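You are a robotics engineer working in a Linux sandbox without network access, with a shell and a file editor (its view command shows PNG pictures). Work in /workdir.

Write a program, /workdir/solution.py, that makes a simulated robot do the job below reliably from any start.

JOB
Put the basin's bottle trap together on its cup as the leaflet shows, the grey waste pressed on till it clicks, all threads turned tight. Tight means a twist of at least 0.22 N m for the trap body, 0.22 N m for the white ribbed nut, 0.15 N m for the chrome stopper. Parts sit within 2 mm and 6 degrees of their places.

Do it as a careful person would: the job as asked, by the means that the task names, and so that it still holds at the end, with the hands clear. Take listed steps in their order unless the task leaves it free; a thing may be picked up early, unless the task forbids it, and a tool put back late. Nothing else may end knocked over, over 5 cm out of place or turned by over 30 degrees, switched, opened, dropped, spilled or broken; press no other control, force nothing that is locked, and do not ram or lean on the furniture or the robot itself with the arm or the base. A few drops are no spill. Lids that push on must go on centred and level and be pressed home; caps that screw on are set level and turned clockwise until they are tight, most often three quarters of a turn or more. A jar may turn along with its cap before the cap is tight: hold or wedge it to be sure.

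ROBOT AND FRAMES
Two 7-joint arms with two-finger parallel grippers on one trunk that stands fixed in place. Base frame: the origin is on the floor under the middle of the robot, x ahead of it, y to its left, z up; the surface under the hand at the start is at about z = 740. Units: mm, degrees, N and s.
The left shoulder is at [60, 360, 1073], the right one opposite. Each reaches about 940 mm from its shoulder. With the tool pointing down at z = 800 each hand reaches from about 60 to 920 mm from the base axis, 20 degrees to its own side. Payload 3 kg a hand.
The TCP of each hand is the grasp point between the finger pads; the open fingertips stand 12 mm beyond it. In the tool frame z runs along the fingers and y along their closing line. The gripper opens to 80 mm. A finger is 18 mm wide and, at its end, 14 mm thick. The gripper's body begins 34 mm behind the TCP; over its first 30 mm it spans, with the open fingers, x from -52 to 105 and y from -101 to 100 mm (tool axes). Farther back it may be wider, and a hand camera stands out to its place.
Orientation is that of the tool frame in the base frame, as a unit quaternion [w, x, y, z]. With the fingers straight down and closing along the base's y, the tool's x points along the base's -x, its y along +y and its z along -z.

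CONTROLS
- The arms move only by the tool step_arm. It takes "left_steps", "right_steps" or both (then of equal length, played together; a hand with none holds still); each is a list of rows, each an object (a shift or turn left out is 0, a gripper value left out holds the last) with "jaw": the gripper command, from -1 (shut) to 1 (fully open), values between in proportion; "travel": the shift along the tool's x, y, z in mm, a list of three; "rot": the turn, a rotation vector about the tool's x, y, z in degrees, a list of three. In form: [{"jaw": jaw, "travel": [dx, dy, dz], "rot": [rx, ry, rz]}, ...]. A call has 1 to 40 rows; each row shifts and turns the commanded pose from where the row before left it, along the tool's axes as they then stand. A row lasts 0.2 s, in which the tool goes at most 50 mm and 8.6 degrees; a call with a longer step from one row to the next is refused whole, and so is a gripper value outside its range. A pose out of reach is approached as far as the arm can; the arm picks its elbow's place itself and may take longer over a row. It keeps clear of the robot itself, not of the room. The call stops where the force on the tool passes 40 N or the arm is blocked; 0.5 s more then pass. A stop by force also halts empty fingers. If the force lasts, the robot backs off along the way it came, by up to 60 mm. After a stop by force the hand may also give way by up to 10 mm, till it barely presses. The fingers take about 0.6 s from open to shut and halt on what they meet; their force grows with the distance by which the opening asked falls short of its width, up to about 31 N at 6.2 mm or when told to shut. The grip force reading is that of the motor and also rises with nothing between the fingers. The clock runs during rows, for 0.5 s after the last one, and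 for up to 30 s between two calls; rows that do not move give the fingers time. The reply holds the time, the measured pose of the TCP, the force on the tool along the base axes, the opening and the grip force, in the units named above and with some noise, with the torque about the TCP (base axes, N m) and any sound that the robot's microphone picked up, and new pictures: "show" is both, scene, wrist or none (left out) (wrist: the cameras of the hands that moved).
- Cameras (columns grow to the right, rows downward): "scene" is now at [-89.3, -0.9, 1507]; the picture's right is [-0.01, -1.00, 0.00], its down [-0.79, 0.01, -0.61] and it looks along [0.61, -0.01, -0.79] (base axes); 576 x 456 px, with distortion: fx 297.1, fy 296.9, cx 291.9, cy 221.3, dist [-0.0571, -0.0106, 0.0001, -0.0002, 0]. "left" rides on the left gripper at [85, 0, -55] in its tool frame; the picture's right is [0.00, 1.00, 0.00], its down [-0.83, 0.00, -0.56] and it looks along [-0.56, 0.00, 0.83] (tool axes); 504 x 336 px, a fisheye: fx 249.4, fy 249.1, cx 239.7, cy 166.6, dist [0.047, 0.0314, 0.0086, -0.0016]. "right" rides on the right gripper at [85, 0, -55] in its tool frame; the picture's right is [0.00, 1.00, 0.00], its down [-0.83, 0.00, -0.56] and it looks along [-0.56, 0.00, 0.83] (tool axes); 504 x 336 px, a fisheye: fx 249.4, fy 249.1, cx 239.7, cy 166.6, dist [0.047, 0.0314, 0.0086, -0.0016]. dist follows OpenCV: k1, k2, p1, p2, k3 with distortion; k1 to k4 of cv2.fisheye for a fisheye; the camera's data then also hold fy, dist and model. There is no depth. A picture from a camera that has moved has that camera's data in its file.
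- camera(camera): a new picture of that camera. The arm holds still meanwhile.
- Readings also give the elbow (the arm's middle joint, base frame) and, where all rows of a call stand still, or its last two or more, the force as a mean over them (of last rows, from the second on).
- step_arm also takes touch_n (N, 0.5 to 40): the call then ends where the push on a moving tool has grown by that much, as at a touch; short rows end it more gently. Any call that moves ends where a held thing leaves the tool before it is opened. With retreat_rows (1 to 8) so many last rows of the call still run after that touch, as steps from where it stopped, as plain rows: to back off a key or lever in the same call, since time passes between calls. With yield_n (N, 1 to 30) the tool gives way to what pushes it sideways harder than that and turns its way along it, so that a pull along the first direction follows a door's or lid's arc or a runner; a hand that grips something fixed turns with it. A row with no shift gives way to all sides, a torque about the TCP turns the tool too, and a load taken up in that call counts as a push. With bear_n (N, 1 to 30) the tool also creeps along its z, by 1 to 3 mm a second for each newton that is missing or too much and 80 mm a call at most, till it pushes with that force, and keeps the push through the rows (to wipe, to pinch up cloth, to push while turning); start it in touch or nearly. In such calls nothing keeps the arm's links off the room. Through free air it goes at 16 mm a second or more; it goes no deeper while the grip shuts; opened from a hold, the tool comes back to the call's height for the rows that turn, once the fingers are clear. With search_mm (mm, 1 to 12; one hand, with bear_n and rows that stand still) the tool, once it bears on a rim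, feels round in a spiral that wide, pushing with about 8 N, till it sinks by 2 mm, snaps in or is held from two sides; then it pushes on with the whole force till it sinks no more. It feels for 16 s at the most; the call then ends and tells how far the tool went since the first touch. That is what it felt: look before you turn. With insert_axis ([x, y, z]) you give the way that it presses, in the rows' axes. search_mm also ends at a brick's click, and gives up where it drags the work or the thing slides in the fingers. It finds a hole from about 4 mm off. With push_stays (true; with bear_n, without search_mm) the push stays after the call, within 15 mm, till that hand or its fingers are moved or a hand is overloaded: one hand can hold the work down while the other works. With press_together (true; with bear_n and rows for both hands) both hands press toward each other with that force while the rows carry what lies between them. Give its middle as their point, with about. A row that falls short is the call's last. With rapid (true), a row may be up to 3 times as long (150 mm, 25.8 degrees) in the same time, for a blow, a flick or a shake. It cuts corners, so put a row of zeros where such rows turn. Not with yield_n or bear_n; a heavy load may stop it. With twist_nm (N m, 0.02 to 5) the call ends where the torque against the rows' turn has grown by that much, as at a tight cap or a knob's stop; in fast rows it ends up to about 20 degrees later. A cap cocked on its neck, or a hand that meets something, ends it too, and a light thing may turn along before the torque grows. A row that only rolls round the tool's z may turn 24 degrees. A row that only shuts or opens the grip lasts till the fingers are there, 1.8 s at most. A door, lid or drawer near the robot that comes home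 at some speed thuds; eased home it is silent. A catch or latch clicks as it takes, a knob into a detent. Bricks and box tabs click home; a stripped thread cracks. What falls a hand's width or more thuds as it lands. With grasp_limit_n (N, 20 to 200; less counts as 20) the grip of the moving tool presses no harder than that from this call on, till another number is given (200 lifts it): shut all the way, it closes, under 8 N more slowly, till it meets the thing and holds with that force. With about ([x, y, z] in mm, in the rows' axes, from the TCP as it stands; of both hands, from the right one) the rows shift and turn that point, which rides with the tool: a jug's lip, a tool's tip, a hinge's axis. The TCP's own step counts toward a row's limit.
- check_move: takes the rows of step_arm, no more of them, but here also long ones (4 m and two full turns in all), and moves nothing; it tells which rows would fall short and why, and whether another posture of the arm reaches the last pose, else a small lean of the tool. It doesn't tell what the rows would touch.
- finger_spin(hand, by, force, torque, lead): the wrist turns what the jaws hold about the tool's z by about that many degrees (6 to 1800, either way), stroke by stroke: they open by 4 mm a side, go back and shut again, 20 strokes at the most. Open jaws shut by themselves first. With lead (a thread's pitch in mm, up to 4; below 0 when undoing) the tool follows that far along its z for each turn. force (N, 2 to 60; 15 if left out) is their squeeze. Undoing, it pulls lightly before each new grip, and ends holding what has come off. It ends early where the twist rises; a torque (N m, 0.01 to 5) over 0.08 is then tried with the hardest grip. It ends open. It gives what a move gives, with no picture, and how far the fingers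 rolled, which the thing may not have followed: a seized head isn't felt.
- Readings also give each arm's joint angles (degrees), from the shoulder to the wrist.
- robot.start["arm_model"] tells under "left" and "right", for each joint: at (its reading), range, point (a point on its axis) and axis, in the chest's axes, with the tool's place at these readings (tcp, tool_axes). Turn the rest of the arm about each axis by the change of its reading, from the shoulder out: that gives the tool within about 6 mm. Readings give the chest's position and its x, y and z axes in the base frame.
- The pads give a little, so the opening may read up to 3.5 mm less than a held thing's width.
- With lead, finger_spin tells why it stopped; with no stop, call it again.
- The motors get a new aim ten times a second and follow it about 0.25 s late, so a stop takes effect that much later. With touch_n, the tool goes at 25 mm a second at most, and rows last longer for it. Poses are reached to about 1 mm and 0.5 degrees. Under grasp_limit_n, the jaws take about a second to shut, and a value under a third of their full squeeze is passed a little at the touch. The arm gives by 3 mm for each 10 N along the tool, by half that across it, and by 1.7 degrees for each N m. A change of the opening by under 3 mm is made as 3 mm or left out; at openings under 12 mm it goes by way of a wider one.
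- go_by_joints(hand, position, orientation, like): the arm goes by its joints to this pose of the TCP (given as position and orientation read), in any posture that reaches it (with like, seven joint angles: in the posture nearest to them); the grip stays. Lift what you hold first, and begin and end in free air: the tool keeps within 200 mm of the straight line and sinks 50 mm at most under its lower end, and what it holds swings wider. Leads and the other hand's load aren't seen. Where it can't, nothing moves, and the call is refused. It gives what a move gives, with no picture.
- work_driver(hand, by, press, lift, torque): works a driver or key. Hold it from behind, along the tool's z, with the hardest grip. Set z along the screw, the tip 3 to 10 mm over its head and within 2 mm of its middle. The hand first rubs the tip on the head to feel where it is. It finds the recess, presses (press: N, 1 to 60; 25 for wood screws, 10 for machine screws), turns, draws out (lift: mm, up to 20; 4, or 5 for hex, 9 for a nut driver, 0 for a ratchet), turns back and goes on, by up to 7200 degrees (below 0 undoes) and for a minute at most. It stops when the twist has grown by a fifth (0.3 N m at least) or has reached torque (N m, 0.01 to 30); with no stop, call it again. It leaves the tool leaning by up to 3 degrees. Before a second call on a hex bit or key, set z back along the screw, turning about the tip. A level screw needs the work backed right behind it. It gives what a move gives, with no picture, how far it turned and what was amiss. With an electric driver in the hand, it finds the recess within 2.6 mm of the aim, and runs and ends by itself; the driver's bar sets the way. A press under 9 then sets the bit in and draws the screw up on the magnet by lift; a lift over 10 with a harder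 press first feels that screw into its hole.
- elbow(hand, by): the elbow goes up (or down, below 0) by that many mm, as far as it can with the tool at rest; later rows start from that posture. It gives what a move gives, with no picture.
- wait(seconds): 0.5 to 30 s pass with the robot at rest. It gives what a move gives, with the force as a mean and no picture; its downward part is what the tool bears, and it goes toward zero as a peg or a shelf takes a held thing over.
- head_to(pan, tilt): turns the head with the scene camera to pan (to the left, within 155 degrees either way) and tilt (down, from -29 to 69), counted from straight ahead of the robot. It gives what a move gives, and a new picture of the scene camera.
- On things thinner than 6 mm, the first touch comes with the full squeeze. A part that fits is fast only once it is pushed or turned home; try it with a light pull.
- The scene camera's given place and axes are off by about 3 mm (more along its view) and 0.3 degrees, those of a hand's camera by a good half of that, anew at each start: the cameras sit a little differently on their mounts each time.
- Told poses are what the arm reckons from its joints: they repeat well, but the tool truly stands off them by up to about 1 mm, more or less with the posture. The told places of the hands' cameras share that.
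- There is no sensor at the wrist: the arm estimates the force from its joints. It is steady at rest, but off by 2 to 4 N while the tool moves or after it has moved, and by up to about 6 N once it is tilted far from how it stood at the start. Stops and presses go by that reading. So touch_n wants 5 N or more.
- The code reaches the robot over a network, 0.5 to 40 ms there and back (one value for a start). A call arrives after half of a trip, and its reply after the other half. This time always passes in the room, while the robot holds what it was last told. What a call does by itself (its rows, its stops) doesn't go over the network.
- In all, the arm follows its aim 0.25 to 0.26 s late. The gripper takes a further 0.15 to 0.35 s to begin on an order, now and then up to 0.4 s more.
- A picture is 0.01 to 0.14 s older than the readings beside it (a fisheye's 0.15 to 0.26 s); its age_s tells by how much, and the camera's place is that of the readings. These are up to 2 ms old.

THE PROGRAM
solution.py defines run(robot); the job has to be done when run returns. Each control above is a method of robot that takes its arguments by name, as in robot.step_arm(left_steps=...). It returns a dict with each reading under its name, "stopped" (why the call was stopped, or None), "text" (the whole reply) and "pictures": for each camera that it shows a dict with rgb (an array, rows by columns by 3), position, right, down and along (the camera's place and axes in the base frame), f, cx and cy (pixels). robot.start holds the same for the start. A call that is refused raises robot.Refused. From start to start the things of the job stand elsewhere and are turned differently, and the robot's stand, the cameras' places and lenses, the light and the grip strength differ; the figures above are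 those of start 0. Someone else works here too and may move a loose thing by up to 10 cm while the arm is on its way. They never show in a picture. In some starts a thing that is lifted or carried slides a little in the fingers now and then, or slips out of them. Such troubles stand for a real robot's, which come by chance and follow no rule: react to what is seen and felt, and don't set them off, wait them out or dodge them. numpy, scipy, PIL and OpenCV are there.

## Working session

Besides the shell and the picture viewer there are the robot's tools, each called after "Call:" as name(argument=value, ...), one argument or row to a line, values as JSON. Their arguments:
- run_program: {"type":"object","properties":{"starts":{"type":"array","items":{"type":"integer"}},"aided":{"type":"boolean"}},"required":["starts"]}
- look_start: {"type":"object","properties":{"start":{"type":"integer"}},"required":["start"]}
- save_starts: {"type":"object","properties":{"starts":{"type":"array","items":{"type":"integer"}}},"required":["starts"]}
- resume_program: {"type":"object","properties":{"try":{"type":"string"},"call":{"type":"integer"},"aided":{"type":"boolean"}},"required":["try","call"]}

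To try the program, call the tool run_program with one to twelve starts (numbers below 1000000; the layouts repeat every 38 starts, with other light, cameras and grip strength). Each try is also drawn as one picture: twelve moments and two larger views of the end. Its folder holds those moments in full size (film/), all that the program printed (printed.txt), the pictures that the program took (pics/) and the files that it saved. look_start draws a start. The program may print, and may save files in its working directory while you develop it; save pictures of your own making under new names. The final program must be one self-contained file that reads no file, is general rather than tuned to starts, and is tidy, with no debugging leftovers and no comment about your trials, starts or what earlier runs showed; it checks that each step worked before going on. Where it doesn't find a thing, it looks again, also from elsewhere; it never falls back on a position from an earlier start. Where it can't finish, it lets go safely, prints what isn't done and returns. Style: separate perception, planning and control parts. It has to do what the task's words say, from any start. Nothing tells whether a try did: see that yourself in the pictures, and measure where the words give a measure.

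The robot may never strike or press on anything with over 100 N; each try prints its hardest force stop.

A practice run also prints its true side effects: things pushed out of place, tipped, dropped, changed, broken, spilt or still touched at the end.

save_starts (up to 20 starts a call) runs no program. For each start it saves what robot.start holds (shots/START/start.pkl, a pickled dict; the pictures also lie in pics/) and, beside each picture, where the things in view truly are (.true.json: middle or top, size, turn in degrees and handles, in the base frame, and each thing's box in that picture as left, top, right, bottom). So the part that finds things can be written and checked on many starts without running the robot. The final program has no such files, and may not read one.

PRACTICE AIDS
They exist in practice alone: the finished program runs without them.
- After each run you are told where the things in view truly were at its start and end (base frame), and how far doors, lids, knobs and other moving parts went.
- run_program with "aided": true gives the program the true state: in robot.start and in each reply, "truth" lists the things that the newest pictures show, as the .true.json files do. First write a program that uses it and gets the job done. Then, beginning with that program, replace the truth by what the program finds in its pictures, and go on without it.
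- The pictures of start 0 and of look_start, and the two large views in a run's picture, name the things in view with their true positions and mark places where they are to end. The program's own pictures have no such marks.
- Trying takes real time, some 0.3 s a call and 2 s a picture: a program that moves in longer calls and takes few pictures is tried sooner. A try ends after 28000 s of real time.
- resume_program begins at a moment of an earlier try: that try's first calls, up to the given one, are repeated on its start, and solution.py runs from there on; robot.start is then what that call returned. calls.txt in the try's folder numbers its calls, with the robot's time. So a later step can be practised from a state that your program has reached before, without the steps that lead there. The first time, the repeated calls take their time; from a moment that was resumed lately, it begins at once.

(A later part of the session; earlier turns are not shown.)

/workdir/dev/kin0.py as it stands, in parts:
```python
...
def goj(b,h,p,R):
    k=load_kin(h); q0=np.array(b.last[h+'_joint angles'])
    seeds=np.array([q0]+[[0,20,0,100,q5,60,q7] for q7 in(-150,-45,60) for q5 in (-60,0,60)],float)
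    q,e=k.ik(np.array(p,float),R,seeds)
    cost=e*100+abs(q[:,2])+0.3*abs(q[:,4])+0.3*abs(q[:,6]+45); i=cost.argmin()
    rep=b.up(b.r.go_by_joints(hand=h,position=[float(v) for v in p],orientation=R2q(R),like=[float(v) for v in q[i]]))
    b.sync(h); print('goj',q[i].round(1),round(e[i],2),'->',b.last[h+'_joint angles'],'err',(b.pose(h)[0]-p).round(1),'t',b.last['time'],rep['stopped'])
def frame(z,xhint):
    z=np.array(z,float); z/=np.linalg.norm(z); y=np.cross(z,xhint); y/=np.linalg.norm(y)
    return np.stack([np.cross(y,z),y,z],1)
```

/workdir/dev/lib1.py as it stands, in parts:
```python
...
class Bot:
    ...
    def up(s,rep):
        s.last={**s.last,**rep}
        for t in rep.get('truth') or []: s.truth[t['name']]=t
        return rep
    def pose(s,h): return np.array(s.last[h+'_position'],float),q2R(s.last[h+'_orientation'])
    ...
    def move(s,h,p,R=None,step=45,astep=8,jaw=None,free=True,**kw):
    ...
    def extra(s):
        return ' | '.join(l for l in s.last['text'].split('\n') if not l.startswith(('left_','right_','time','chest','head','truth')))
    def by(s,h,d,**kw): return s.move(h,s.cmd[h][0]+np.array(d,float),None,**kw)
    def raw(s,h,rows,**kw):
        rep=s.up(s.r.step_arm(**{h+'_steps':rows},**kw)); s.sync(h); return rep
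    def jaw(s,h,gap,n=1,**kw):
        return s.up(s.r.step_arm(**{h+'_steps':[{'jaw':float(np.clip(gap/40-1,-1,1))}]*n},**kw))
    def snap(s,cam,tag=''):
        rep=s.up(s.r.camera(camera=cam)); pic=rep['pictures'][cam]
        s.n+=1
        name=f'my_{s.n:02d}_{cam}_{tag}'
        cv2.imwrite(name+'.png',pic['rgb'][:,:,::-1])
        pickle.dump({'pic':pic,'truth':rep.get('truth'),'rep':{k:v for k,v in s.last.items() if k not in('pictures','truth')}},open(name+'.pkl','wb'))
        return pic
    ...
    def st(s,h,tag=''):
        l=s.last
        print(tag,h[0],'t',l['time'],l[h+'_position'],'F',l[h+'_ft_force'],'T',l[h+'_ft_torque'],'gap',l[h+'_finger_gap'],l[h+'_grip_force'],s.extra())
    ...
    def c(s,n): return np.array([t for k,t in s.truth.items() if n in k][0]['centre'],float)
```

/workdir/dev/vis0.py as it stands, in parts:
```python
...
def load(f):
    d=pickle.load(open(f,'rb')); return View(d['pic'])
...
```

```bash
cd /workdir && cat runs/029_start0/printed.txt | cut -c1-220
```

```text
start [538.3, 8.8, 965.6] F [1.3, 1.3, -1.5] Tz 0.03 [] cup [538.   9. 776.] -131.0 body 119 nut 137 pipe 320 waste 274 stopper 92
still 8 [538.8, 9.1, 965.4] F [0.3, 0.3, 7.5] Tz -0.04 [] cup [539.  10. 776.] -131.0 body 119 nut 137 pipe 320 waste 274 stopper 92
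turn [538.7, 8.6, 965.4] F [0.0, -1.8, 8.1] Tz -0.08 [] cup [539.   8. 776.] -143.0 body 120 nut 137 pipe 321 waste 275 stopper 92
turn [539.1, 9.2, 965.3] F [-2.3, 1.4, 7.9] Tz -0.03 [] cup [539.   9. 776.] -155.0 body 120 nut 138 pipe 321 waste 275 stopper 92
turn [538.6, 9.4, 965.3] F [1.1, 1.3, 6.6] Tz -0.08 [] cup [539.   9. 776.] -167.0 body 120 nut 138 pipe 321 waste 275 stopper 92
still 15 [539.2, 9.1, 965.2] F [0.6, 0.7, 13.2] Tz -0.11 [] cup [539.   9. 776.] -167.0 body 120 nut 137 pipe 321 waste 275 stopper 92
turn [539.3, 9.7, 965.0] F [-0.2, 0.2, 16.6] Tz 0.03 [] cup [539.  10. 776.] -175.0 body 120 nut 137 pipe 321 waste 275 stopper 89
turn [539.5, 8.7, 964.8] F [1.5, 0.9, 13.4] Tz -0.01 [] cup [540.   9. 776.] 174.0 body 119 nut 137 pipe 320 waste 274 stopper 88
turn [538.8, 9.2, 964.7] F [-0.7, 1.4, 15.1] Tz 0.03 [] cup [538.   9. 776.] 162.0 body 119 nut 137 pipe 321 waste 275 stopper 89
still 22 [538.9, 9.1, 964.7] F [-0.9, 1.4, 23.7] Tz -0.02 [] cup [538.   9. 776.] 162.0 body 119 nut 137 pipe 321 waste 275 stopper 88
turn [539.9, 9.7, 963.7] F [0.6, 2.3, 21.2] Tz 0.01 [] cup [540.  10. 776.] 155.0 body 120 nut 137 pipe 321 waste 275 stopper 87
turn [540.0, 8.8, 963.4] F [0.4, 1.8, 21.8] Tz 0.06 [] cup [540.   9. 776.] 144.0 body 119 nut 137 pipe 320 waste 274 stopper 87
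turn [539.5, 9.6, 962.3] F [0.6, 1.3, 21.4] Tz 0.02 [] cup [539.  10. 776.] 137.0 body 119 nut 137 pipe 320 waste 274 stopper 84
still 30 [539.8, 9.5, 962.1] F [-0.3, 0.8, 29.9] Tz 0.01 [] cup [539.  10. 776.] 137.0 body 119 nut 137 pipe 320 waste 274 stopper 84
turn [540.2, 9.5, 957.7] F [-2.7, 1.5, 31.7] Tz -0.03 [] cup [540.  10. 776.] 135.0 body 119 nut 137 pipe 320 waste 274 stopper 84
turn [540.6, 8.8, 956.2] F [0.4, -0.2, 29.9] Tz 0.15 [] cup [541.   9. 776.] 127.0 body 119 nut 137 pipe 320 waste 274 stopper 84
turn [540.6, 9.3, 956.2] F [-0.7, -0.3, 29.4] Tz -0.01 [] cup [540.   9. 776.] 116.0 body 119 nut 136 pipe 320 waste 274 stopper 83
rel [538.6, 9.3, 956.7] F [1.3, 0.0, 2.3] Tz -0.09 [] cup [540.   9. 776.] 116.0 body 118 nut 136 pipe 320 waste 274 stopper 83
open [538.7, 9.3, 956.3] F [0.4, 0.4, 1.8] Tz -0.07 [] cup [540.   9. 776.] 116.0 body 118 nut 136 pipe 320 waste 274 stopper 83
off [537.9, 8.5, 1036.1] F [-0.1, 0.8, -2.5] Tz -0.03 [] cup [540.   9. 776.] 116.0 body 118 nut 136 pipe 320 waste 274 stopper 83
   TRUE cup [540.0, 9.0, 776.0] yaw 116.0 tilt 0 [750.0, 802.0]
   TRUE seal [539.0, 9.0, 788.0] yaw 141.0 tilt 0 [786.0, 791.0]
   TRUE body [531.0, -3.0, 833.0] yaw -126.0 tilt 0 [791.0, 875.0]
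   TRUE pipe [540.0, 9.0, 877.0] yaw 76.0 tilt 0 [831.0, 923.0]
   TRUE nut [540.0, 9.0, 877.0] yaw -108.0 tilt 0 [866.0, 888.0]
   TRUE waste [540.0, 9.0, 930.0] yaw 30.0 tilt 0 [905.0, 955.0]
   TRUE gasket [539.0, 10.0, 937.0] yaw 55.0 tilt 0 [934.0, 940.0]
   TRUE strainer [540.0, 9.0, 938.0] yaw -66.0 tilt 0 [932.0, 944.0]
   TRUE stopper [540.0, 9.0, 956.0] yaw -161.0 tilt 0 [944.0, 968.0]
```

```bash
cd /workdir && head -12 runs/020_start0/printed.txt | cut -c1-200; echo; for r in 012 013 014 015; do echo == $r; grep -v TRUE runs/${r}_start0/printed.txt | cut -c1-170 | tail -22; done
```

```text
[0.15, -0.06, 0.02] [542.9, -4.5, 889.4]
[-0.07, 0.22, 0.26] [544.0, -5.1, 888.4]
[0.1, 0.17, 0.3] [543.9, -5.6, 888.5]
tight [543.9, -5.6, 888.5] F [0.5, -2.1, 31.4] Tz 0.3 gap 49.5 []
   TRUE nut [544.0, -5.0, 877.0] yaw 114.0 tilt 0 [866.0, 888.0]
   TRUE body [542.0, 10.0, 833.0] yaw 96.0 tilt 0 [791.0, 875.0]
   TRUE cup [544.0, -5.0, 776.0] yaw -23.0 tilt 0 [750.0, 802.0]
off [540.4, -4.5, 999.9] F [0.5, -0.9, 0.8] Tz -0.03 gap 69.5 []
   TRUE pipe [540.0, -3.0, 877.0] yaw -64.0 tilt 0 [831.0, 923.0]
near [539.8, -3.2, 956.9] F [0.5, -1.9, 2.3] Tz 0.07 gap 54.6 []
   TRUE waste [540.0, -3.0, 953.0] yaw -109.0 tilt 1 [927.0, 979.0]
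STOPPED stopped in row 14 (left hand): the force on the tool changed by as much as was asked; the commanded pose now lies on the row's line, as far along as the tool got

== 012
goj [ 22.2   7.7  -2.5 133.6   0.5  38.7  79.4] 0.0 -> [24.3, 7.7, -4.6, 133.6, 1.4, 38.7, 78.8] err [ 0.1  0.2 -0.3] t 67.1 None
shut l t 71.5 [545.6, 185.9, 827.4] F [-1.1, -0.7, 0.8] T [0.13, -0.07, 0.09] gap 40.7 30.5 left joints allow a turn about the tool's z of: [330.0, -80.0]
STOPPED stopped in row 7 (left hand): the force on the tool changed by as much as was asked; the commanded pose now lies on the row's line, as far along as the tool got
touch l t 79.4 [539.4, -3.6, 874.4] F [-1.6, -0.8, 2.1] T [0.05, -0.06, 0.01] gap 40.7 31.4 left joints allow a turn about the tool's z of: [340.0, -60.0] | stopped in ro
bear l t 81.0 [539.8, -3.8, 874.3] F [-3.4, 0.8, 10.0] T [0.12, 0.08, 0.0] gap 40.7 30.1 left joints allow a turn about the tool's z of: [340.0, -60.0]
turn l t 82.7 [540.1, -4.1, 874.1] F [0.1, -1.2, 8.1] T [-0.05, 0.14, 0.15] gap 40.7 30.7 left joints allow a turn about the tool's z of: [310.0, -90.0]
turn l t 84.4 [540.3, -4.2, 873.8] F [0.6, -2.4, 8.1] T [0.14, 0.22, 0.05] gap 40.7 31.1 left joints allow a turn about the tool's z of: [270.0, -130.0]
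turn l t 86.1 [540.0, -4.3, 873.6] F [0.0, -1.4, 8.6] T [0.11, 0.12, 0.01] gap 40.7 31.0 left joints allow a turn about the tool's z of: [230.0, -160.0]
turn l t 87.8 [540.0, -4.5, 873.4] F [-1.7, -1.2, 10.2] T [-0.02, 0.19, 0.08] gap 40.7 30.7 left joints allow a turn about the tool's z of: [200.0, -200.0]
turn l t 89.6 [540.0, -4.6, 873.2] F [0.1, -2.4, 9.4] T [0.05, 0.27, -0.05] gap 40.7 30.8 left joints allow a turn about the tool's z of: [160.0, -240.0]
== 013
z [539.7, -3.5, 872.7] F [0.7, -0.5, 8.1] T [0.0, 0.28, 0.02] q7 -175.2 body 81.0 [795.0, 879.0] cup -116.0 [540.0, -4.0, 776.0] 
z [539.5, -3.6, 873.1] F [-1.1, -1.0, 1.3] T [0.17, -0.07, -0.07] q7 97.9 body 81.0 [795.0, 879.0] cup -116.0 [540.0, -3.0, 776.0] 
z [539.7, -4.1, 872.7] F [-1.1, -0.7, 11.1] T [0.24, 0.19, 0.06] q7 42.4 body 21.0 [795.0, 879.0] cup -119.0 [540.0, -4.0, 776.0] 
z [540.2, -4.2, 872.6] F [-2.5, 0.1, 12.0] T [-0.09, 0.03, -0.04] q7 -12.9 body -39.0 [794.0, 879.0] cup -120.0 [540.0, -4.0, 776.0] 
z [539.8, -4.3, 872.4] F [1.5, -1.2, 9.5] T [0.05, 0.31, -0.06] q7 -67.4 body -99.0 [794.0, 879.0] cup -121.0 [540.0, -4.0, 776.0] 
z [539.7, -4.4, 872.1] F [1.3, -2.2, 8.2] T [0.01, 0.15, -0.06] q7 -121.6 body -159.0 [794.0, 878.0] cup -121.0 [540.0, -4.0, 776.0] 
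z [539.6, -4.9, 871.7] F [-0.4, -2.1, 9.6] T [0.02, 0.04, -0.02] q7 -175.9 body 141.0 [793.0, 878.0] cup -122.0 [540.0, -4.0, 776.0] 
z [539.8, -3.7, 871.9] F [0.6, -0.1, 0.5] T [0.05, 0.09, 0.09] q7 97.4 body 141.0 [794.0, 878.0] cup -122.0 [540.0, -2.0, 776.0] 
z [540.1, -3.6, 871.6] F [-0.7, 0.6, 7.9] T [0.14, 0.12, -0.07] q7 42.3 body 81.0 [793.0, 878.0] cup -124.0 [541.0, -2.0, 776.0] 
z [541.0, -3.7, 871.5] F [-0.5, 0.9, 9.8] T [-0.11, 0.02, 0.02] q7 -13.0 body 21.0 [793.0, 878.0] cup -127.0 [542.0, -3.0, 776.0] 
z [541.2, -3.5, 871.1] F [0.7, -0.7, 9.0] T [0.01, -0.07, -0.08] q7 -67.8 body -39.0 [792.0, 878.0] cup -128.0 [542.0, -4.0, 776.0] 
z [541.2, -4.4, 870.7] F [1.8, -2.6, 10.3] T [0.06, 0.09, 0.13] q7 -122.2 body -99.0 [792.0, 877.0] cup -131.0 [541.0, -4.0, 776.0] 
z [540.3, -4.7, 870.5] F [1.5, -1.9, 8.8] T [-0.11, -0.12, 0.0] q7 -176.3 body -159.0 [792.0, 877.0] cup -134.0 [541.0, -5.0, 776.0] 
z [539.5, -3.6, 871.2] F [0.5, -2.0, 0.7] T [0.12, 0.24, -0.08] q7 97.2 body -159.0 [792.0, 876.0] cup -134.0 [540.0, -4.0, 776.0] 
z [540.2, -4.3, 870.7] F [-1.0, -1.9, 9.9] T [0.19, 0.01, 0.05] q7 41.8 body 141.0 [792.0, 876.0] cup -137.0 [540.0, -4.0, 776.0] 
z [540.1, -4.7, 870.3] F [-1.3, -2.0, 9.9] T [0.0, -0.03, 0.0] q7 -13.2 body 81.0 [791.0, 875.0] cup -138.0 [540.0, -4.0, 776.0] 
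z [539.7, -4.5, 869.8] F [-0.9, -0.3, 8.1] T [0.07, 0.18, 0.09] q7 -67.8 body 21.0 [791.0, 875.0] cup -139.0 [540.0, -4.0, 776.0] 
z [539.6, -4.8, 869.6] F [-1.2, -2.9, 8.3] T [-0.17, 0.15, 0.04] q7 -122.1 body -39.0 [791.0, 875.0] cup -168.0 [540.0, -5.0, 776.0] 
z [539.7, -4.3, 869.5] F [-2.7, -1.1, 11.4] T [0.11, 0.1, 0.06] q7 -176.6 body -99.0 [791.0, 875.0] cup 132.0 [540.0, -4.0, 776.0] 
== 014
press20 [540.5, -4.5, 869.0] F [-2.6, -0.4, 19.7] T [0.43, 0.27, 0.01] q7 63.7 rel 129.0 96.0 
  turn [541.7, -4.5, 869.2] F [-1.7, 1.1, 19.1] T [0.16, 0.03, 0.28] q7 56.0 rel   
  turn [541.9, -4.6, 869.2] F [1.1, -1.0, 18.0] T [0.27, 0.01, 0.09] q7 47.6 rel 127.0 81.0 
  turn [541.6, -5.8, 869.1] F [-1.2, -1.2, 20.4] T [0.08, 0.19, 0.22] q7 39.0 rel   
  turn [542.1, -5.8, 869.1] F [1.1, -2.2, 19.6] T [-0.08, -0.08, 0.11] q7 31.0 rel 127.0 63.0 
press30 [542.4, -5.9, 868.8] F [-1.2, -1.2, 29.2] T [0.04, 0.03, -0.01] q7 30.7 rel 126.0 63.0 
  turn [542.9, -5.4, 868.8] F [-0.6, 0.3, 30.4] T [0.03, 0.0, 0.37] q7 23.3 rel   
  turn [543.8, -5.8, 868.7] F [2.2, -2.8, 30.6] T [0.2, 0.05, 0.32] q7 14.8 rel 126.0 47.0 
  turn [542.8, -6.5, 868.7] F [2.2, -2.0, 27.8] T [-0.01, 0.17, 0.24] q7 6.5 rel   
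  turn [542.2, -7.3, 868.5] F [-1.8, -3.5, 32.4] T [0.22, 0.13, 0.34] q7 -1.3 rel 125.0 30.0 
back [542.2, -7.1, 868.5] F [-0.6, -3.3, 29.3] T [0.3, 0.12, -0.22] q7 -0.9 rel   
tw0.50 [542.6, -6.4, 868.8] F [-2.3, -0.2, 5.9] T [0.15, 0.21, 0.08] q7 -3.8 rel 126.0 27.0 
back [543.2, -7.4, 868.7] F [-5.1, 2.1, 24.2] T [0.24, 0.42, -0.08] q7 -2.2 rel   
tw0.35 [544.3, -7.0, 868.9] F [-0.4, -1.1, 3.5] T [0.12, -0.01, -0.06] q7 -5.3 rel 125.0 26.0 
back [544.7, -8.0, 868.7] F [-6.3, 4.1, 26.1] T [0.17, 0.24, 0.02] q7 -3.6 rel   
tw0.25 [546.2, -7.4, 869.0] F [-0.3, 0.1, 4.2] T [-0.04, -0.01, 0.09] q7 -7.6 rel 126.0 23.0 
back [547.0, -8.9, 868.9] F [-7.1, 2.6, 25.7] T [0.16, 0.37, -0.19] q7 -5.9 rel   
tw0.18 [547.3, -8.6, 869.0] F [-1.1, -0.6, 4.3] T [-0.01, 0.1, -0.02] q7 -6.7 rel 126.0 24.0 
back [548.7, -10.0, 869.2] F [-6.5, 3.9, 26.5] T [0.16, 0.43, -0.1] q7 -5.3 rel   
tw0.12 [549.0, -9.5, 869.3] F [-0.6, -0.3, 3.3] T [0.04, 0.1, 0.04] q7 -6.4 rel 125.0 25.0 
back [549.6, -10.6, 869.3] F [-5.6, 3.0, 26.4] T [0.34, 0.32, -0.02] q7 -4.5 rel   
tw0.08 [552.3, -10.1, 869.5] F [0.4, -0.2, 3.2] T [0.0, 0.12, -0.02] q7 -10.4 rel 126.0 20.0 
== 015
free [539.3, -3.3, 959.3] F [-0.1, -1.0, 0.4] gap 60.1  
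goj [ 4.630e+01 -9.200e+00  4.000e-01  1.492e+02  1.000e-01  4.000e+01
  4.660e+01] 0.0 -> [44.2, -9.3, 2.6, 149.4, 0.9, 39.8, 46.1] err [-0.3  0.2  0. ] t 175.3 None
near [539.4, -4.5, 965.3] F [0.4, -1.5, 1.4] gap 30.8  
touch [539.2, -4.2, 917.1] F [-0.6, -0.5, 2.2] gap 30.8  
bear10 [539.9, -4.5, 917.1] F [-0.2, 0.2, 7.9] gap 30.8  
taken
bear20 [540.4, -5.0, 917.0] F [-0.6, -0.3, 17.9] gap 30.6  
taken
bear30 [541.2, -5.5, 917.1] F [-3.0, 0.2, 29.6] gap 30.8  
taken
bear30 [541.6, -5.7, 917.0] F [-3.6, 0.0, 31.8] gap 30.8  
taken
off [539.7, -4.3, 976.8] F [0.0, -1.4, 1.4] gap 49.7  
```

```bash
cd /workdir && cat > dev/e24.py <<'E'
def run(robot):
    b=Bot(robot); h='left'; o='right'
    def f(tag,*names):
        l=b.last; ex=[e[:50] for e in b.extra().split('|')[1:] if 'joints' not in e] ; b.snap(o,tag); T=b.truth
        Y=lambda n:[t for k,t in T.items() if n in k][0]['yaw']
        print(tag,l[h+'_position'],'F',l[h+'_ft_force'],'Tz',l[h+'_ft_torque'][2],l[h+'_finger_gap'],ex,'cup',b.c('cup'),Y('cup'),' '.join('%s %d'%(n,(Y(n)-Y('cup'))%360) for n in ('body','nut','pipe')))
    f('start')
    b.raw(h,[{}]*8,bear_n=1); b.jaw(h,62); b.raw(h,[{'rot':[0,0,-20]}]*5); b.move(h,b.c('nut')+[0,0,16],step=2); b.jaw(h,0); f('grip')
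    for F in (15,22,26,30):
        b.raw(h,[{}]*10,bear_n=F); f('still %d'%F)
        for k in range(3): b.raw(h,[{'rot':[0,0,3]}]*4,bear_n=F); f('turn')
E
cat dev/lib1.py dev/kin0.py dev/e24.py > solution.py; tail -3 runs/019_start0/calls.txt; tail -8 runs/019_start0/printed.txt | cut -c1-150
```

```text
296 337.0 s step_arm
297 340.3 s step_arm
298 341.7 s step_arm
turn [541.0, -5.0, 894.7] F [0.1, -1.0, 8.6] Tz 0.08 gap 49.9 nut 123.0 [869.0, 892.0] 0 cup 30.0 [541.0, -4.0] body 156.0 
turn [541.7, -5.0, 893.8] F [-0.9, 0.1, 7.6] Tz -0.07 gap 49.9 nut -17.0 [869.0, 891.0] 0 cup 29.0 [541.0, -5.0] body 155.0 
turn [541.2, -5.0, 892.2] F [0.9, -2.8, 10.8] Tz 0.07 gap 50.2 nut -157.0 [868.0, 890.0] 0 cup 27.0 [541.0, -5.0] body 153.0 
turn [541.1, -4.6, 891.6] F [-0.4, -2.1, 8.5] Tz 0.03 gap 50.2 nut 63.0 [867.0, 889.0] 0 cup 26.0 [541.0, -5.0] body 151.0 
turn [541.7, -4.5, 890.8] F [-0.1, -3.7, 9.8] Tz 0.0 gap 49.5 nut -77.0 [866.0, 889.0] 0 cup 23.0 [541.0, -5.0] body 149.0 
turn [541.4, -3.8, 890.1] F [-0.8, -1.4, 10.8] Tz 0.08 gap 49.5 nut 143.0 [866.0, 888.0] 0 cup -4.0 [542.0, -4.0] body 121.0 
turn [541.9, -3.8, 889.4] F [0.9, 0.5, 9.3] Tz 0.08 gap 50.4 nut 3.0 [866.0, 888.0] 0 cup -144.0 [542.0, -3.0] body -19.0 
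turn [541.7, -6.0, 889.2] F [0.5, -3.4, 9.0] Tz 0.09 gap 50.4 nut -137.0 [866.0, 888.0] 0 cup 76.0 [542.0, -6.0] body -158.0 
```

Call:
resume_program(
  try="runs/020_start0",
  call=285,
  aided=true,
)

```text
start 0: the program ran to its end; ended at 354 s after 39 calls; force stops 0; side effects: trap nut is still touched; trap pipe is still touched; picture: runs/030_start0/film.png
truly, at the start (base frame, mm): trap cup middle [539.0, -2.0, 776.0], turned -110.0 degrees; red seal middle [440.0, 163.0, 760.0], turned -84.0 degrees; chrome pipe middle [354.0, 48.0, 786.0], turned 3.0 degrees; blue washer middle [464.0, -305.0, 754.0], turned 38.0 degrees; black gasket middle [619.0, -231.0, 761.0], turned -84.0 degrees; chrome strainer middle [579.0, 98.0, 756.0], turned 99.0 degrees; trap body middle [421.0, 367.0, 767.0], turned 9.0 degrees; white ribbed nut middle [466.0, 247.0, 761.0], turned -176.0 degrees; grey waste middle [638.0, -52.0, 775.0], turned -110.0 degrees; chrome stopper middle [529.0, -144.0, 762.0], turned 76.0 degrees; trap leaflet middle [854.0, -34.0, 873.0], turned -85.0 degrees; trap parts board middle [524.0, 21.0, 749.0], turned -84.0 degrees
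truly, at the end (base frame, mm): trap cup middle [544.0, -6.0, 776.0], turned -123.0 degrees; red seal middle [544.0, -7.0, 788.0], turned -98.0 degrees; chrome pipe middle [543.0, -6.0, 877.0], turned -165.0 degrees; black gasket middle [619.0, -231.0, 761.0], turned -84.0 degrees; chrome strainer middle [579.0, 98.0, 756.0], turned 99.0 degrees; trap body middle [559.0, -7.0, 833.0], turned -4.0 degrees; white ribbed nut middle [543.0, -6.0, 877.0], turned 10.0 degrees; grey waste middle [638.0, -52.0, 775.0], turned -110.0 degrees; chrome stopper middle [529.0, -145.0, 762.0], turned 76.0 degrees; trap parts board middle [524.0, 21.0, 749.0], turned -84.0 degrees; trap leaflet middle [854.0, -34.0, 873.0], turned -85.0 degrees
start [542.2, -4.2, 891.3] F [0.9, -1.3, 9.7] Tz 0.05 49.5 [] cup [542.  -4. 776.] -4.0 body 125 nut 148 pipe 328
grip [541.1, -4.0, 893.2] F [0.7, -0.9, 0.8] Tz 0.0 50.2 [] cup [541.  -4. 776.] -5.0 body 126 nut 149 pipe 328
still 15 [541.7, -4.5, 893.1] F [-0.4, -0.4, 14.8] Tz 0.0 50.2 [] cup [542.  -4. 776.] -5.0 body 126 nut 149 pipe 328
turn [542.2, -5.4, 893.2] F [-0.1, -1.9, 15.9] Tz 0.14 50.2 [] cup [542.  -5. 776.] -12.0 body 125 nut 144 pipe 327
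turn [541.4, -5.6, 893.0] F [-1.7, -2.2, 16.5] Tz 0.1 50.2 [] cup [541.  -6. 776.] -21.0 body 123 nut 141 pipe 325
turn [541.9, -5.7, 892.9] F [0.2, -1.5, 14.4] Tz 0.07 50.2 [] cup [542.  -6. 776.] -33.0 body 123 nut 141 pipe 326
still 22 [542.6, -6.0, 892.9] F [-1.8, 0.0, 23.4] Tz -0.02 50.2 [] cup [542.  -6. 776.] -33.0 body 123 nut 141 pipe 326
turn [543.3, -5.2, 892.7] F [0.9, -0.8, 21.6] Tz 0.19 50.2 [] cup [543.  -5. 776.] -40.0 body 121 nut 137 pipe 324
turn [543.4, -5.7, 892.6] F [-0.2, 0.3, 22.9] Tz 0.3 50.2 [] cup [543.  -6. 776.] -52.0 body 122 nut 137 pipe 324
turn [542.4, -6.1, 892.5] F [-1.7, -2.1, 22.4] Tz 0.22 50.2 [] cup [542.  -6. 776.] -63.0 body 121 nut 136 pipe 324
still 26 [542.7, -6.2, 892.0] F [-0.2, -0.6, 27.0] Tz -0.01 50.2 [] cup [542.  -6. 776.] -63.0 body 121 nut 136 pipe 324
turn [542.8, -6.1, 888.6] F [1.4, -0.8, 21.6] Tz 0.14 49.9 [] cup [543.  -6. 776.] -68.0 body 121 nut 135 pipe 323
turn [542.3, -5.6, 888.5] F [-2.9, -0.4, 25.4] Tz 0.09 49.9 [] cup [542.  -6. 776.] -79.0 body 120 nut 135 pipe 322
turn [542.6, -5.7, 888.6] F [0.0, -1.4, 27.3] Tz 0.2 49.9 [] cup [542.  -6. 776.] -90.0 body 120 nut 134 pipe 322
still 30 [542.7, -6.0, 888.5] F [-0.6, 0.4, 31.3] Tz -0.03 49.9 [] cup [543.  -6. 776.] -91.0 body 120 nut 135 pipe 322
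turn [542.9, -5.5, 888.6] F [-3.3, 0.5, 31.4] Tz 0.19 49.7 [] cup [543.  -5. 776.] -100.0 body 119 nut 134 pipe 319
turn [543.4, -5.6, 888.6] F [-1.5, 1.6, 28.7] Tz 0.39 49.7 [] cup [543.  -5. 776.] -112.0 body 120 nut 134 pipe 320
turn [543.5, -6.3, 888.5] F [0.6, -1.6, 29.4] Tz 0.23 49.7 [] cup [544.  -6. 776.] -123.0 body 119 nut 133 pipe 318
```

```bash
cd /workdir && cat > dev/e25.py <<'E'
def run(robot):
    b=Bot(robot); h='left'; o='right'
    def f(tag,*names):
        l=b.last; ex=[e[:50] for e in b.extra().split('|')[1:] if 'joints' not in e] ; b.snap('scene',tag); b.snap(o,tag); T=b.truth
        Y=lambda n:[t for k,t in T.items() if n in k][0]['yaw']
        print(tag,l[h+'_position'],'F',l[h+'_ft_force'],'Tz',l[h+'_ft_torque'][2],l[o+'_ft_torque'][2],'q7',l[h+'_joint angles'][6],ex,'cup',b.c('cup'),Y('cup'),' '.join('%s %d'%(n,(Y(n)-Y('cup'))%360) for n in ('body','nut','pipe')))
    f('start'); print(b.pose(h)[1].round(2), b.pose(o))
    b.raw(h,[{}]*8,bear_n=1); b.jaw(h,62); b.raw(h,[{'rot':[0,0,-20]}]*5); b.move(h,b.c('nut')+[0,0,15],step=2); b.jaw(h,0); f('grip')
    b.by(h,[0,0,70],step=10); f('lifted'); print(b.pose(h)[1].round(2))
    c=b.c('cup')-[0,0,6]
    z=np.array([np.cos(np.radians(70))*np.cos(np.radians(8)),np.sin(np.radians(70))*np.cos(np.radians(8)),-np.sin(np.radians(8))])
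    R=frame(z,[0,0,1]); b.jaw(o,80)
    b.by(o,[0,-80,0])
    goj(b,o,c-z*170+[0,0,60],R)
    b.move(o,c-z*100,step=20); f('pre')
    b.move(o,c-z*4,step=15); f('at'); b.st(o); b.jaw(o,0,grasp_limit_n=200); f('held'); b.st(o)
    for k in range(16):
        b.up(robot.step_arm(left_steps=[{'rot':[0,0,1]}]*3+[{}]*4)); f('turn')
E
cat dev/lib1.py dev/kin0.py dev/e25.py > solution.py
```

```text
(no output)
```

Call:
resume_program(
  try="runs/020_start0",
  call=285,
  aided=true,
)

```text
start 0: the program ran to its end; ended at 372 s after 72 calls; force stops 0; side effects: trap cup is still touched; trap nut is still touched; picture: runs/031_start0/film.png
truly, at the start (base frame, mm): trap cup middle [539.0, -2.0, 776.0], turned -110.0 degrees; red seal middle [440.0, 163.0, 760.0], turned -84.0 degrees; chrome pipe middle [354.0, 48.0, 786.0], turned 3.0 degrees; blue washer middle [464.0, -305.0, 754.0], turned 38.0 degrees; black gasket middle [619.0, -231.0, 761.0], turned -84.0 degrees; chrome strainer middle [579.0, 98.0, 756.0], turned 99.0 degrees; trap body middle [421.0, 367.0, 767.0], turned 9.0 degrees; white ribbed nut middle [466.0, 247.0, 761.0], turned -176.0 degrees; grey waste middle [638.0, -52.0, 775.0], turned -110.0 degrees; chrome stopper middle [529.0, -144.0, 762.0], turned 76.0 degrees; trap leaflet middle [854.0, -34.0, 873.0], turned -85.0 degrees; trap parts board middle [524.0, 21.0, 749.0], turned -84.0 degrees
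truly, at the end (base frame, mm): trap cup middle [541.0, -5.0, 846.0], turned -8.0 degrees; chrome pipe middle [540.0, -5.0, 947.0], turned -50.0 degrees; black gasket middle [619.0, -231.0, 761.0], turned -84.0 degrees; chrome strainer middle [579.0, 98.0, 756.0], turned 99.0 degrees; trap body middle [536.0, 10.0, 903.0], turned 107.0 degrees; white ribbed nut middle [540.0, -5.0, 947.0], turned 111.0 degrees; grey waste middle [638.0, -52.0, 775.0], turned -110.0 degrees; chrome stopper middle [529.0, -144.0, 762.0], turned 76.0 degrees; trap parts board middle [524.0, 21.0, 749.0], turned -84.0 degrees; trap leaflet middle [854.0, -34.0, 873.0], turned -85.0 degrees
-0.3] Tz -0.08 -0.3 q7 -63.3 [] cup [541.  -3. 846.] -5.0 body 126 nut 149 pipe 328
at [541.0, -3.4, 961.7] F [-0.3, -1.2, -0.5] Tz -0.1 -0.17 q7 -63.3 [] cup [541.  -3. 846.] -5.0 body 126 nut 149 pipe 328
 r t 339.0 [540.3, -7.9, 841.9] F [0.3, 1.0, -0.2] T [-0.1, -0.13, -0.17] gap 79.6 0.2 taken
held [540.9, -3.4, 961.7] F [-0.3, -1.3, -0.4] Tz -0.11 -0.16 q7 -63.3 [] cup [541.  -3. 846.] -5.0 body 126 nut 149 pipe 328
 r t 340.9 [540.1, -8.0, 841.8] F [0.2, 1.1, -0.2] T [-0.1, -0.16, -0.16] gap 52.8 30.6 taken
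turn [541.1, -3.5, 961.8] F [0.4, -1.0, -0.4] Tz 0.19 -0.29 q7 -66.1 [] cup [541.  -4. 846.] -5.0 body 125 nut 146 pipe 328
turn [541.0, -3.3, 961.6] F [-0.4, -1.2, -0.8] Tz 0.24 -0.35 q7 -69.0 [] cup [541.  -3. 846.] -5.0 body 125 nut 142 pipe 327
turn [541.1, -3.2, 961.9] F [0.6, -2.1, -2.1] Tz 0.28 -0.36 q7 -71.4 [] cup [541.  -3. 846.] -5.0 body 124 nut 140 pipe 326
turn [540.6, -3.7, 961.8] F [2.0, 0.5, -1.1] Tz 0.13 -0.52 q7 -74.2 [] cup [541.  -4. 846.] -5.0 body 123 nut 137 pipe 325
turn [541.1, -3.7, 961.9] F [0.4, -0.9, -1.7] Tz 0.34 -0.55 q7 -76.8 [] cup [541.  -4. 846.] -5.0 body 121 nut 134 pipe 324
turn [540.9, -3.6, 961.9] F [1.4, -0.8, -1.3] Tz 0.44 -0.56 q7 -79.8 [] cup [541.  -4. 846.] -5.0 body 120 nut 131 pipe 323
turn [540.8, -3.4, 961.7] F [1.0, 0.4, 0.3] Tz 0.42 -0.6 q7 -82.5 [] cup [541.  -4. 846.] -6.0 body 120 nut 130 pipe 323
turn [541.1, -3.2, 961.7] F [-0.1, -1.4, 0.6] Tz 0.27 -0.5 q7 -85.2 [] cup [541.  -4. 846.] -5.0 body 119 nut 128 pipe 322
turn [540.7, -3.6, 962.0] F [1.1, -0.6, -0.5] Tz 0.27 -0.39 q7 -87.9 [] cup [541.  -4. 846.] -5.0 body 119 nut 128 pipe 322
turn [540.9, -3.5, 961.9] F [0.7, -1.7, 0.3] Tz 0.31 -0.35 q7 -90.7 [] cup [541.  -3. 846.] -5.0 body 119 nut 128 pipe 322
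turn [540.6, -3.3, 961.8] F [1.2, -0.5, 1.3] Tz 0.42 -0.66 q7 -92.9 [] cup [541.  -4. 846.] -6.0 body 120 nut 128 pipe 322
turn [541.1, -3.7, 961.8] F [-1.0, -0.1, 0.5] Tz 0.55 -0.77 q7 -95.6 [] cup [542.  -4. 846.] -6.0 body 118 nut 126 pipe 321
turn [541.1, -3.3, 961.8] F [-0.4, -0.2, 1.1] Tz 0.56 -0.84 q7 -98.4 [] cup [541.  -4. 846.] -6.0 body 117 nut 123 pipe 320
turn [541.0, -3.7, 961.7] F [-0.6, -2.2, 0.1] Tz 0.66 -0.87 q7 -101.5 [] cup [541.  -4. 846.] -8.0 body 117 nut 122 pipe 319
turn [540.9, -3.7, 961.9] F [0.5, -1.5, -1.2] Tz 0.62 -0.88 q7 -103.7 [] cup [541.  -5. 846.] -8.0 body 116 nut 120 pipe 318
turn [541.1, -3.4, 961.6] F [1.1, -0.9, 0.7] Tz 0.75 -1.04 q7 -106.5 [] cup [541.  -5. 846.] -8.0 body 115 nut 119 pipe 318
```

```bash
cd /workdir && cat runs/031_start0/printed.txt | cut -c1-220
```

```text
start [542.2, -4.2, 891.3] F [0.9, -1.3, 9.7] Tz 0.05 -0.07 q7 -158.2 [] cup [542.  -4. 776.] -4.0 body 125 nut 148 pipe 328
[[ 0.98  0.18  0.  ]
 [ 0.18 -0.98 -0.01]
 [ 0.    0.01 -1.  ]] (array([ 504.4, -209.6,  975.4]), array([[-0.12887092, -0.98506349,  0.11420249],
       [-0.74486295,  0.17218   ,  0.64461867],
       [-0.65465371, -0.0019926 , -0.75592629]]))
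grip [540.7, -3.1, 891.5] F [0.3, -1.0, 1.3] Tz -0.01 -0.08 q7 -66.3 [] cup [541.  -3. 776.] -5.0 body 126 nut 149 pipe 328
lifted [541.2, -3.5, 962.6] F [-0.9, -2.4, -0.4] Tz -0.09 -0.11 q7 -63.2 [] cup [541.  -4. 847.] -5.0 body 126 nut 149 pipe 328
[[-0.34  0.94  0.  ]
 [ 0.94  0.34  0.  ]
 [ 0.    0.   -1.  ]]
goj [  2.5   8.8   1.9 152.1 110.6  74.4  17.8] 0.0 -> [3.7, 8.6, 0.8, 152.3, 110.9, 74.2, 18.1] err [ 0.3 -0.5 -0.3] t 335.6 None
OFF 1.6 0.3 right joints allow a turn about the tool's z of: [110.0, -220.0]
pre [540.9, -3.5, 961.8] F [-0.3, -1.2, -0.3] Tz -0.08 -0.3 q7 -63.3 [] cup [541.  -3. 846.] -5.0 body 126 nut 149 pipe 328
at [541.0, -3.4, 961.7] F [-0.3, -1.2, -0.5] Tz -0.1 -0.17 q7 -63.3 [] cup [541.  -3. 846.] -5.0 body 126 nut 149 pipe 328
 r t 339.0 [540.3, -7.9, 841.9] F [0.3, 1.0, -0.2] T [-0.1, -0.13, -0.17] gap 79.6 0.2 taken
held [540.9, -3.4, 961.7] F [-0.3, -1.3, -0.4] Tz -0.11 -0.16 q7 -63.3 [] cup [541.  -3. 846.] -5.0 body 126 nut 149 pipe 328
 r t 340.9 [540.1, -8.0, 841.8] F [0.2, 1.1, -0.2] T [-0.1, -0.16, -0.16] gap 52.8 30.6 taken
turn [541.1, -3.5, 961.8] F [0.4, -1.0, -0.4] Tz 0.19 -0.29 q7 -66.1 [] cup [541.  -4. 846.] -5.0 body 125 nut 146 pipe 328
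turn [541.0, -3.3, 961.6] F [-0.4, -1.2, -0.8] Tz 0.24 -0.35 q7 -69.0 [] cup [541.  -3. 846.] -5.0 body 125 nut 142 pipe 327
turn [541.1, -3.2, 961.9] F [0.6, -2.1, -2.1] Tz 0.28 -0.36 q7 -71.4 [] cup [541.  -3. 846.] -5.0 body 124 nut 140 pipe 326
turn [540.6, -3.7, 961.8] F [2.0, 0.5, -1.1] Tz 0.13 -0.52 q7 -74.2 [] cup [541.  -4. 846.] -5.0 body 123 nut 137 pipe 325
turn [541.1, -3.7, 961.9] F [0.4, -0.9, -1.7] Tz 0.34 -0.55 q7 -76.8 [] cup [541.  -4. 846.] -5.0 body 121 nut 134 pipe 324
turn [540.9, -3.6, 961.9] F [1.4, -0.8, -1.3] Tz 0.44 -0.56 q7 -79.8 [] cup [541.  -4. 846.] -5.0 body 120 nut 131 pipe 323
turn [540.8, -3.4, 961.7] F [1.0, 0.4, 0.3] Tz 0.42 -0.6 q7 -82.5 [] cup [541.  -4. 846.] -6.0 body 120 nut 130 pipe 323
turn [541.1, -3.2, 961.7] F [-0.1, -1.4, 0.6] Tz 0.27 -0.5 q7 -85.2 [] cup [541.  -4. 846.] -5.0 body 119 nut 128 pipe 322
turn [540.7, -3.6, 962.0] F [1.1, -0.6, -0.5] Tz 0.27 -0.39 q7 -87.9 [] cup [541.  -4. 846.] -5.0 body 119 nut 128 pipe 322
turn [540.9, -3.5, 961.9] F [0.7, -1.7, 0.3] Tz 0.31 -0.35 q7 -90.7 [] cup [541.  -3. 846.] -5.0 body 119 nut 128 pipe 322
turn [540.6, -3.3, 961.8] F [1.2, -0.5, 1.3] Tz 0.42 -0.66 q7 -92.9 [] cup [541.  -4. 846.] -6.0 body 120 nut 128 pipe 322
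turn [541.1, -3.7, 961.8] F [-1.0, -0.1, 0.5] Tz 0.55 -0.77 q7 -95.6 [] cup [542.  -4. 846.] -6.0 body 118 nut 126 pipe 321
turn [541.1, -3.3, 961.8] F [-0.4, -0.2, 1.1] Tz 0.56 -0.84 q7 -98.4 [] cup [541.  -4. 846.] -6.0 body 117 nut 123 pipe 320
turn [541.0, -3.7, 961.7] F [-0.6, -2.2, 0.1] Tz 0.66 -0.87 q7 -101.5 [] cup [541.  -4. 846.] -8.0 body 117 nut 122 pipe 319
turn [540.9, -3.7, 961.9] F [0.5, -1.5, -1.2] Tz 0.62 -0.88 q7 -103.7 [] cup [541.  -5. 846.] -8.0 body 116 nut 120 pipe 318
turn [541.1, -3.4, 961.6] F [1.1, -0.9, 0.7] Tz 0.75 -1.04 q7 -106.5 [] cup [541.  -5. 846.] -8.0 body 115 nut 119 pipe 318
```

```bash
cd /workdir
python - <<'E'
import pickle,numpy as np
d=pickle.load(open('shots/0/start.pkl','rb'))
print([k for k in d]); 
for h in ('left','right'):
    m=d['arm_model'][h]; print(h); [print(' ',k,m[k]) for k in m]
print({k:(v if k!='rgb' else v.shape) for k,v in d['pictures']['left'].items()})
for s in range(0,38,4):
    d=pickle.load(open(f'shots/{s}/start.pkl','rb')); print(s,d['left_position'],d['right_position'],d['left_orientation'],d['head pan, tilt'],d['pictures']['scene']['position'],d['pictures']['left']['f'],d['left_finger_gap'])
E
python - <<'E'
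import cv2,numpy as np,pickle
a=cv2.imread('runs/022_start0/my_07_left_near.png')[::-1,::-1][0:200,170:400]
b=cv2.imread('runs/022_start0/my_01_left_side.png')[::-1,::-1][0:200,200:430]
import glob
c=cv2.imread(sorted(glob.glob('runs/031_start0/my_*scene_turn.png'))[0])[90:290,180:410]
ims=[cv2.resize(i,None,fx=2.7,fy=2.7,interpolation=cv2.INTER_CUBIC) for i in (a,b,c)]
top=np.hstack(ims)
d=cv2.imread('shots/3/pics/000_left.png')[::-1,::-1][0:130,60:470]
d=(255*(d/255.)**0.6).astype(np.uint8)
d=cv2.resize(d,(top.shape[1],int(130*top.shape[1]/410)),interpolation=cv2.INTER_CUBIC)
cv2.imwrite('v.png',np.vstack([top,d]))
E
```

```text
['stopped', 'text', 'time', 'left_position', 'left_orientation', 'left_ft_force', 'left_ft_torque', 'left_finger_gap', 'left_grip_force', 'left_joint angles', 'left_elbow', 'right_position', 'right_orientation', 'right_ft_force', 'right_ft_torque', 'right_finger_gap', 'right_grip_force', 'right_joint angles', 'right_elbow', 'chest position', 'chest axes', 'head pan, tilt', 'pictures', 'arm_model']
left
  at [1.84, -1.72, -0.19, 121.38, 0.0, 60.33, 1.63]
  range [[-164.0, 164.0], [-99.0, 99.0], [-164.0, 164.0], [6.0, 174.0], [-164.0, 164.0], [-33.0, 179.0], [-209.0, 119.0]]
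  point [[60.0, 360.0, 0.0], [60.0, 360.0, 0.0], [50.5, 360.3, 315.9], [133.0, 357.9, 318.3], [507.3, 347.1, 200.0], [507.3, 347.1, 200.0], [595.3, 344.5, 93.0]]
  axis [[0.0, 0.0, -1.0], [0.0322, 0.9995, 0.0], [0.03, -0.001, -0.9996], [0.0289, 0.9996, -0.0001], [-0.8686, 0.0252, 0.4949], [0.029, 0.9996, 0.0], [-0.0001, 0.0, 1.0]]
  slides [False, False, False, False, False, False, False]
  tcp [595.3, 344.5, -7.0]
  tool_axes [[-1.0, 0.0006, -0.0001], [0.0006, 1.0, 0.0], [0.0001, 0.0, -1.0]]
right
  at [7.89, 10.66, 4.75, 111.75, -1.06, 57.6, 13.18]
  range [[-164.0, 164.0], [-99.0, 99.0], [-164.0, 164.0], [6.0, 174.0], [-164.0, 164.0], [-33.0, 179.0], [-209.0, 119.0]]
  point [[60.0, -360.0, 0.0], [60.0, -360.0, 0.0], [117.9, -352.0, 310.5], [197.0, -334.1, 295.3], [556.2, -252.0, 159.4], [556.2, -252.0, 159.4], [642.0, -232.0, 52.5]]
  axis [[0.0, 0.0, 1.0], [-0.1373, 0.9905, 0.0], [0.1832, 0.0254, 0.9827], [-0.2174, 0.976, 0.0153], [0.8226, 0.1917, -0.5354], [-0.2271, 0.9739, -0.0004], [0.0006, -0.0002, -1.0]]
  slides [False, False, False, False, False, False, False]
  tcp [642.0, -232.0, -47.5]
  tool_axes [[-1.0, 0.0008, -0.0006], [0.0008, 1.0, -0.0002], [0.0006, -0.0002, -1.0]]
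{'position': array([ 510.5,  342.9, 1120.6]), 'right': array([ 0.0019,  1.    , -0.0017]), 'down': array([ 8.260e-01, -6.000e-04,  5.635e-01]), 'along': array([ 0.5635, -0.0025, -0.8261]), 'f': 249.4, 'cx': 239.7, 'cy': 166.6, 'fy': 249.1, 'dist': array([ 0.047 ,  0.0314,  0.0086, -0.0016]), 'model': 'fisheye', 'age_s': 0.245, 'rgb': (336, 504, 3)}
0 [595.5, 344.3, 1066.0] [642.0, -232.3, 1025.5] [0.0, 0.001, 1.0, 0.0] [-0.7, 52.4] [-8.930e+01 -9.000e-01  1.507e+03] 249.4 80.1
4 [510.7, 289.7, 1059.6] [524.1, -159.5, 1063.1] [0.0, 0.001, 1.0, 0.0] [9.9, 47.5] [ -85.9   13.6 1513.6] 249.4 79.9
8 [496.4, 402.4, 1100.5] [534.2, -28.0, 1095.0] [0.0, 0.001, 1.0, 0.001] [20.2, 50.2] [ -91.9   26.6 1509.9] 249.4 80.0
12 [597.4, 323.9, 1062.5] [588.2, -154.6, 1061.8] [-0.001, -0.001, 1.0, 0.0] [2.0, 62.7] [-100.6    2.2 1494.5] 249.4 80.0
16 [560.3, 292.3, 1088.0] [501.9, -247.0, 1070.9] [0.001, 0.001, 1.0, 0.0] [8.5, 44.0] [ -82.8   12.1 1518.5] 249.4 80.0
20 [503.5, 366.7, 1040.2] [608.4, -181.0, 1016.1] [-0.001, 0.0, 1.0, -0.001] [12.1, 46.8] [ -85.9   16.8 1514.5] 249.4 79.9
24 [625.9, 33.8, 1058.9] [487.1, -414.2, 1047.7] [0.0, -0.003, 1.0, -0.002] [-17.5, 47.7] [ -88.5  -23.8 1513.3] 249.4 80.0
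28 [497.4, 300.8, 1076.2] [629.6, -148.8, 1067.4] [0.001, 0.0, 1.0, 0.0] [4.0, 45.6] [ -83.4    5.5 1516.1] 249.4 79.9
32 [632.7, 114.0, 1013.1] [434.1, -302.0, 1031.5] [0.0, 0.0, 1.0, 0.0] [-1.8, 50.2] [ -87.2   -2.3 1509.8] 249.4 80.1
36 [521.3, 464.8, 1080.8] [611.4, -112.3, 1007.4] [0.0, 0.001, 1.0, 0.0] [3.5, 34.8] [ -76.     5.4 1532.1] 249.4 79.9
```

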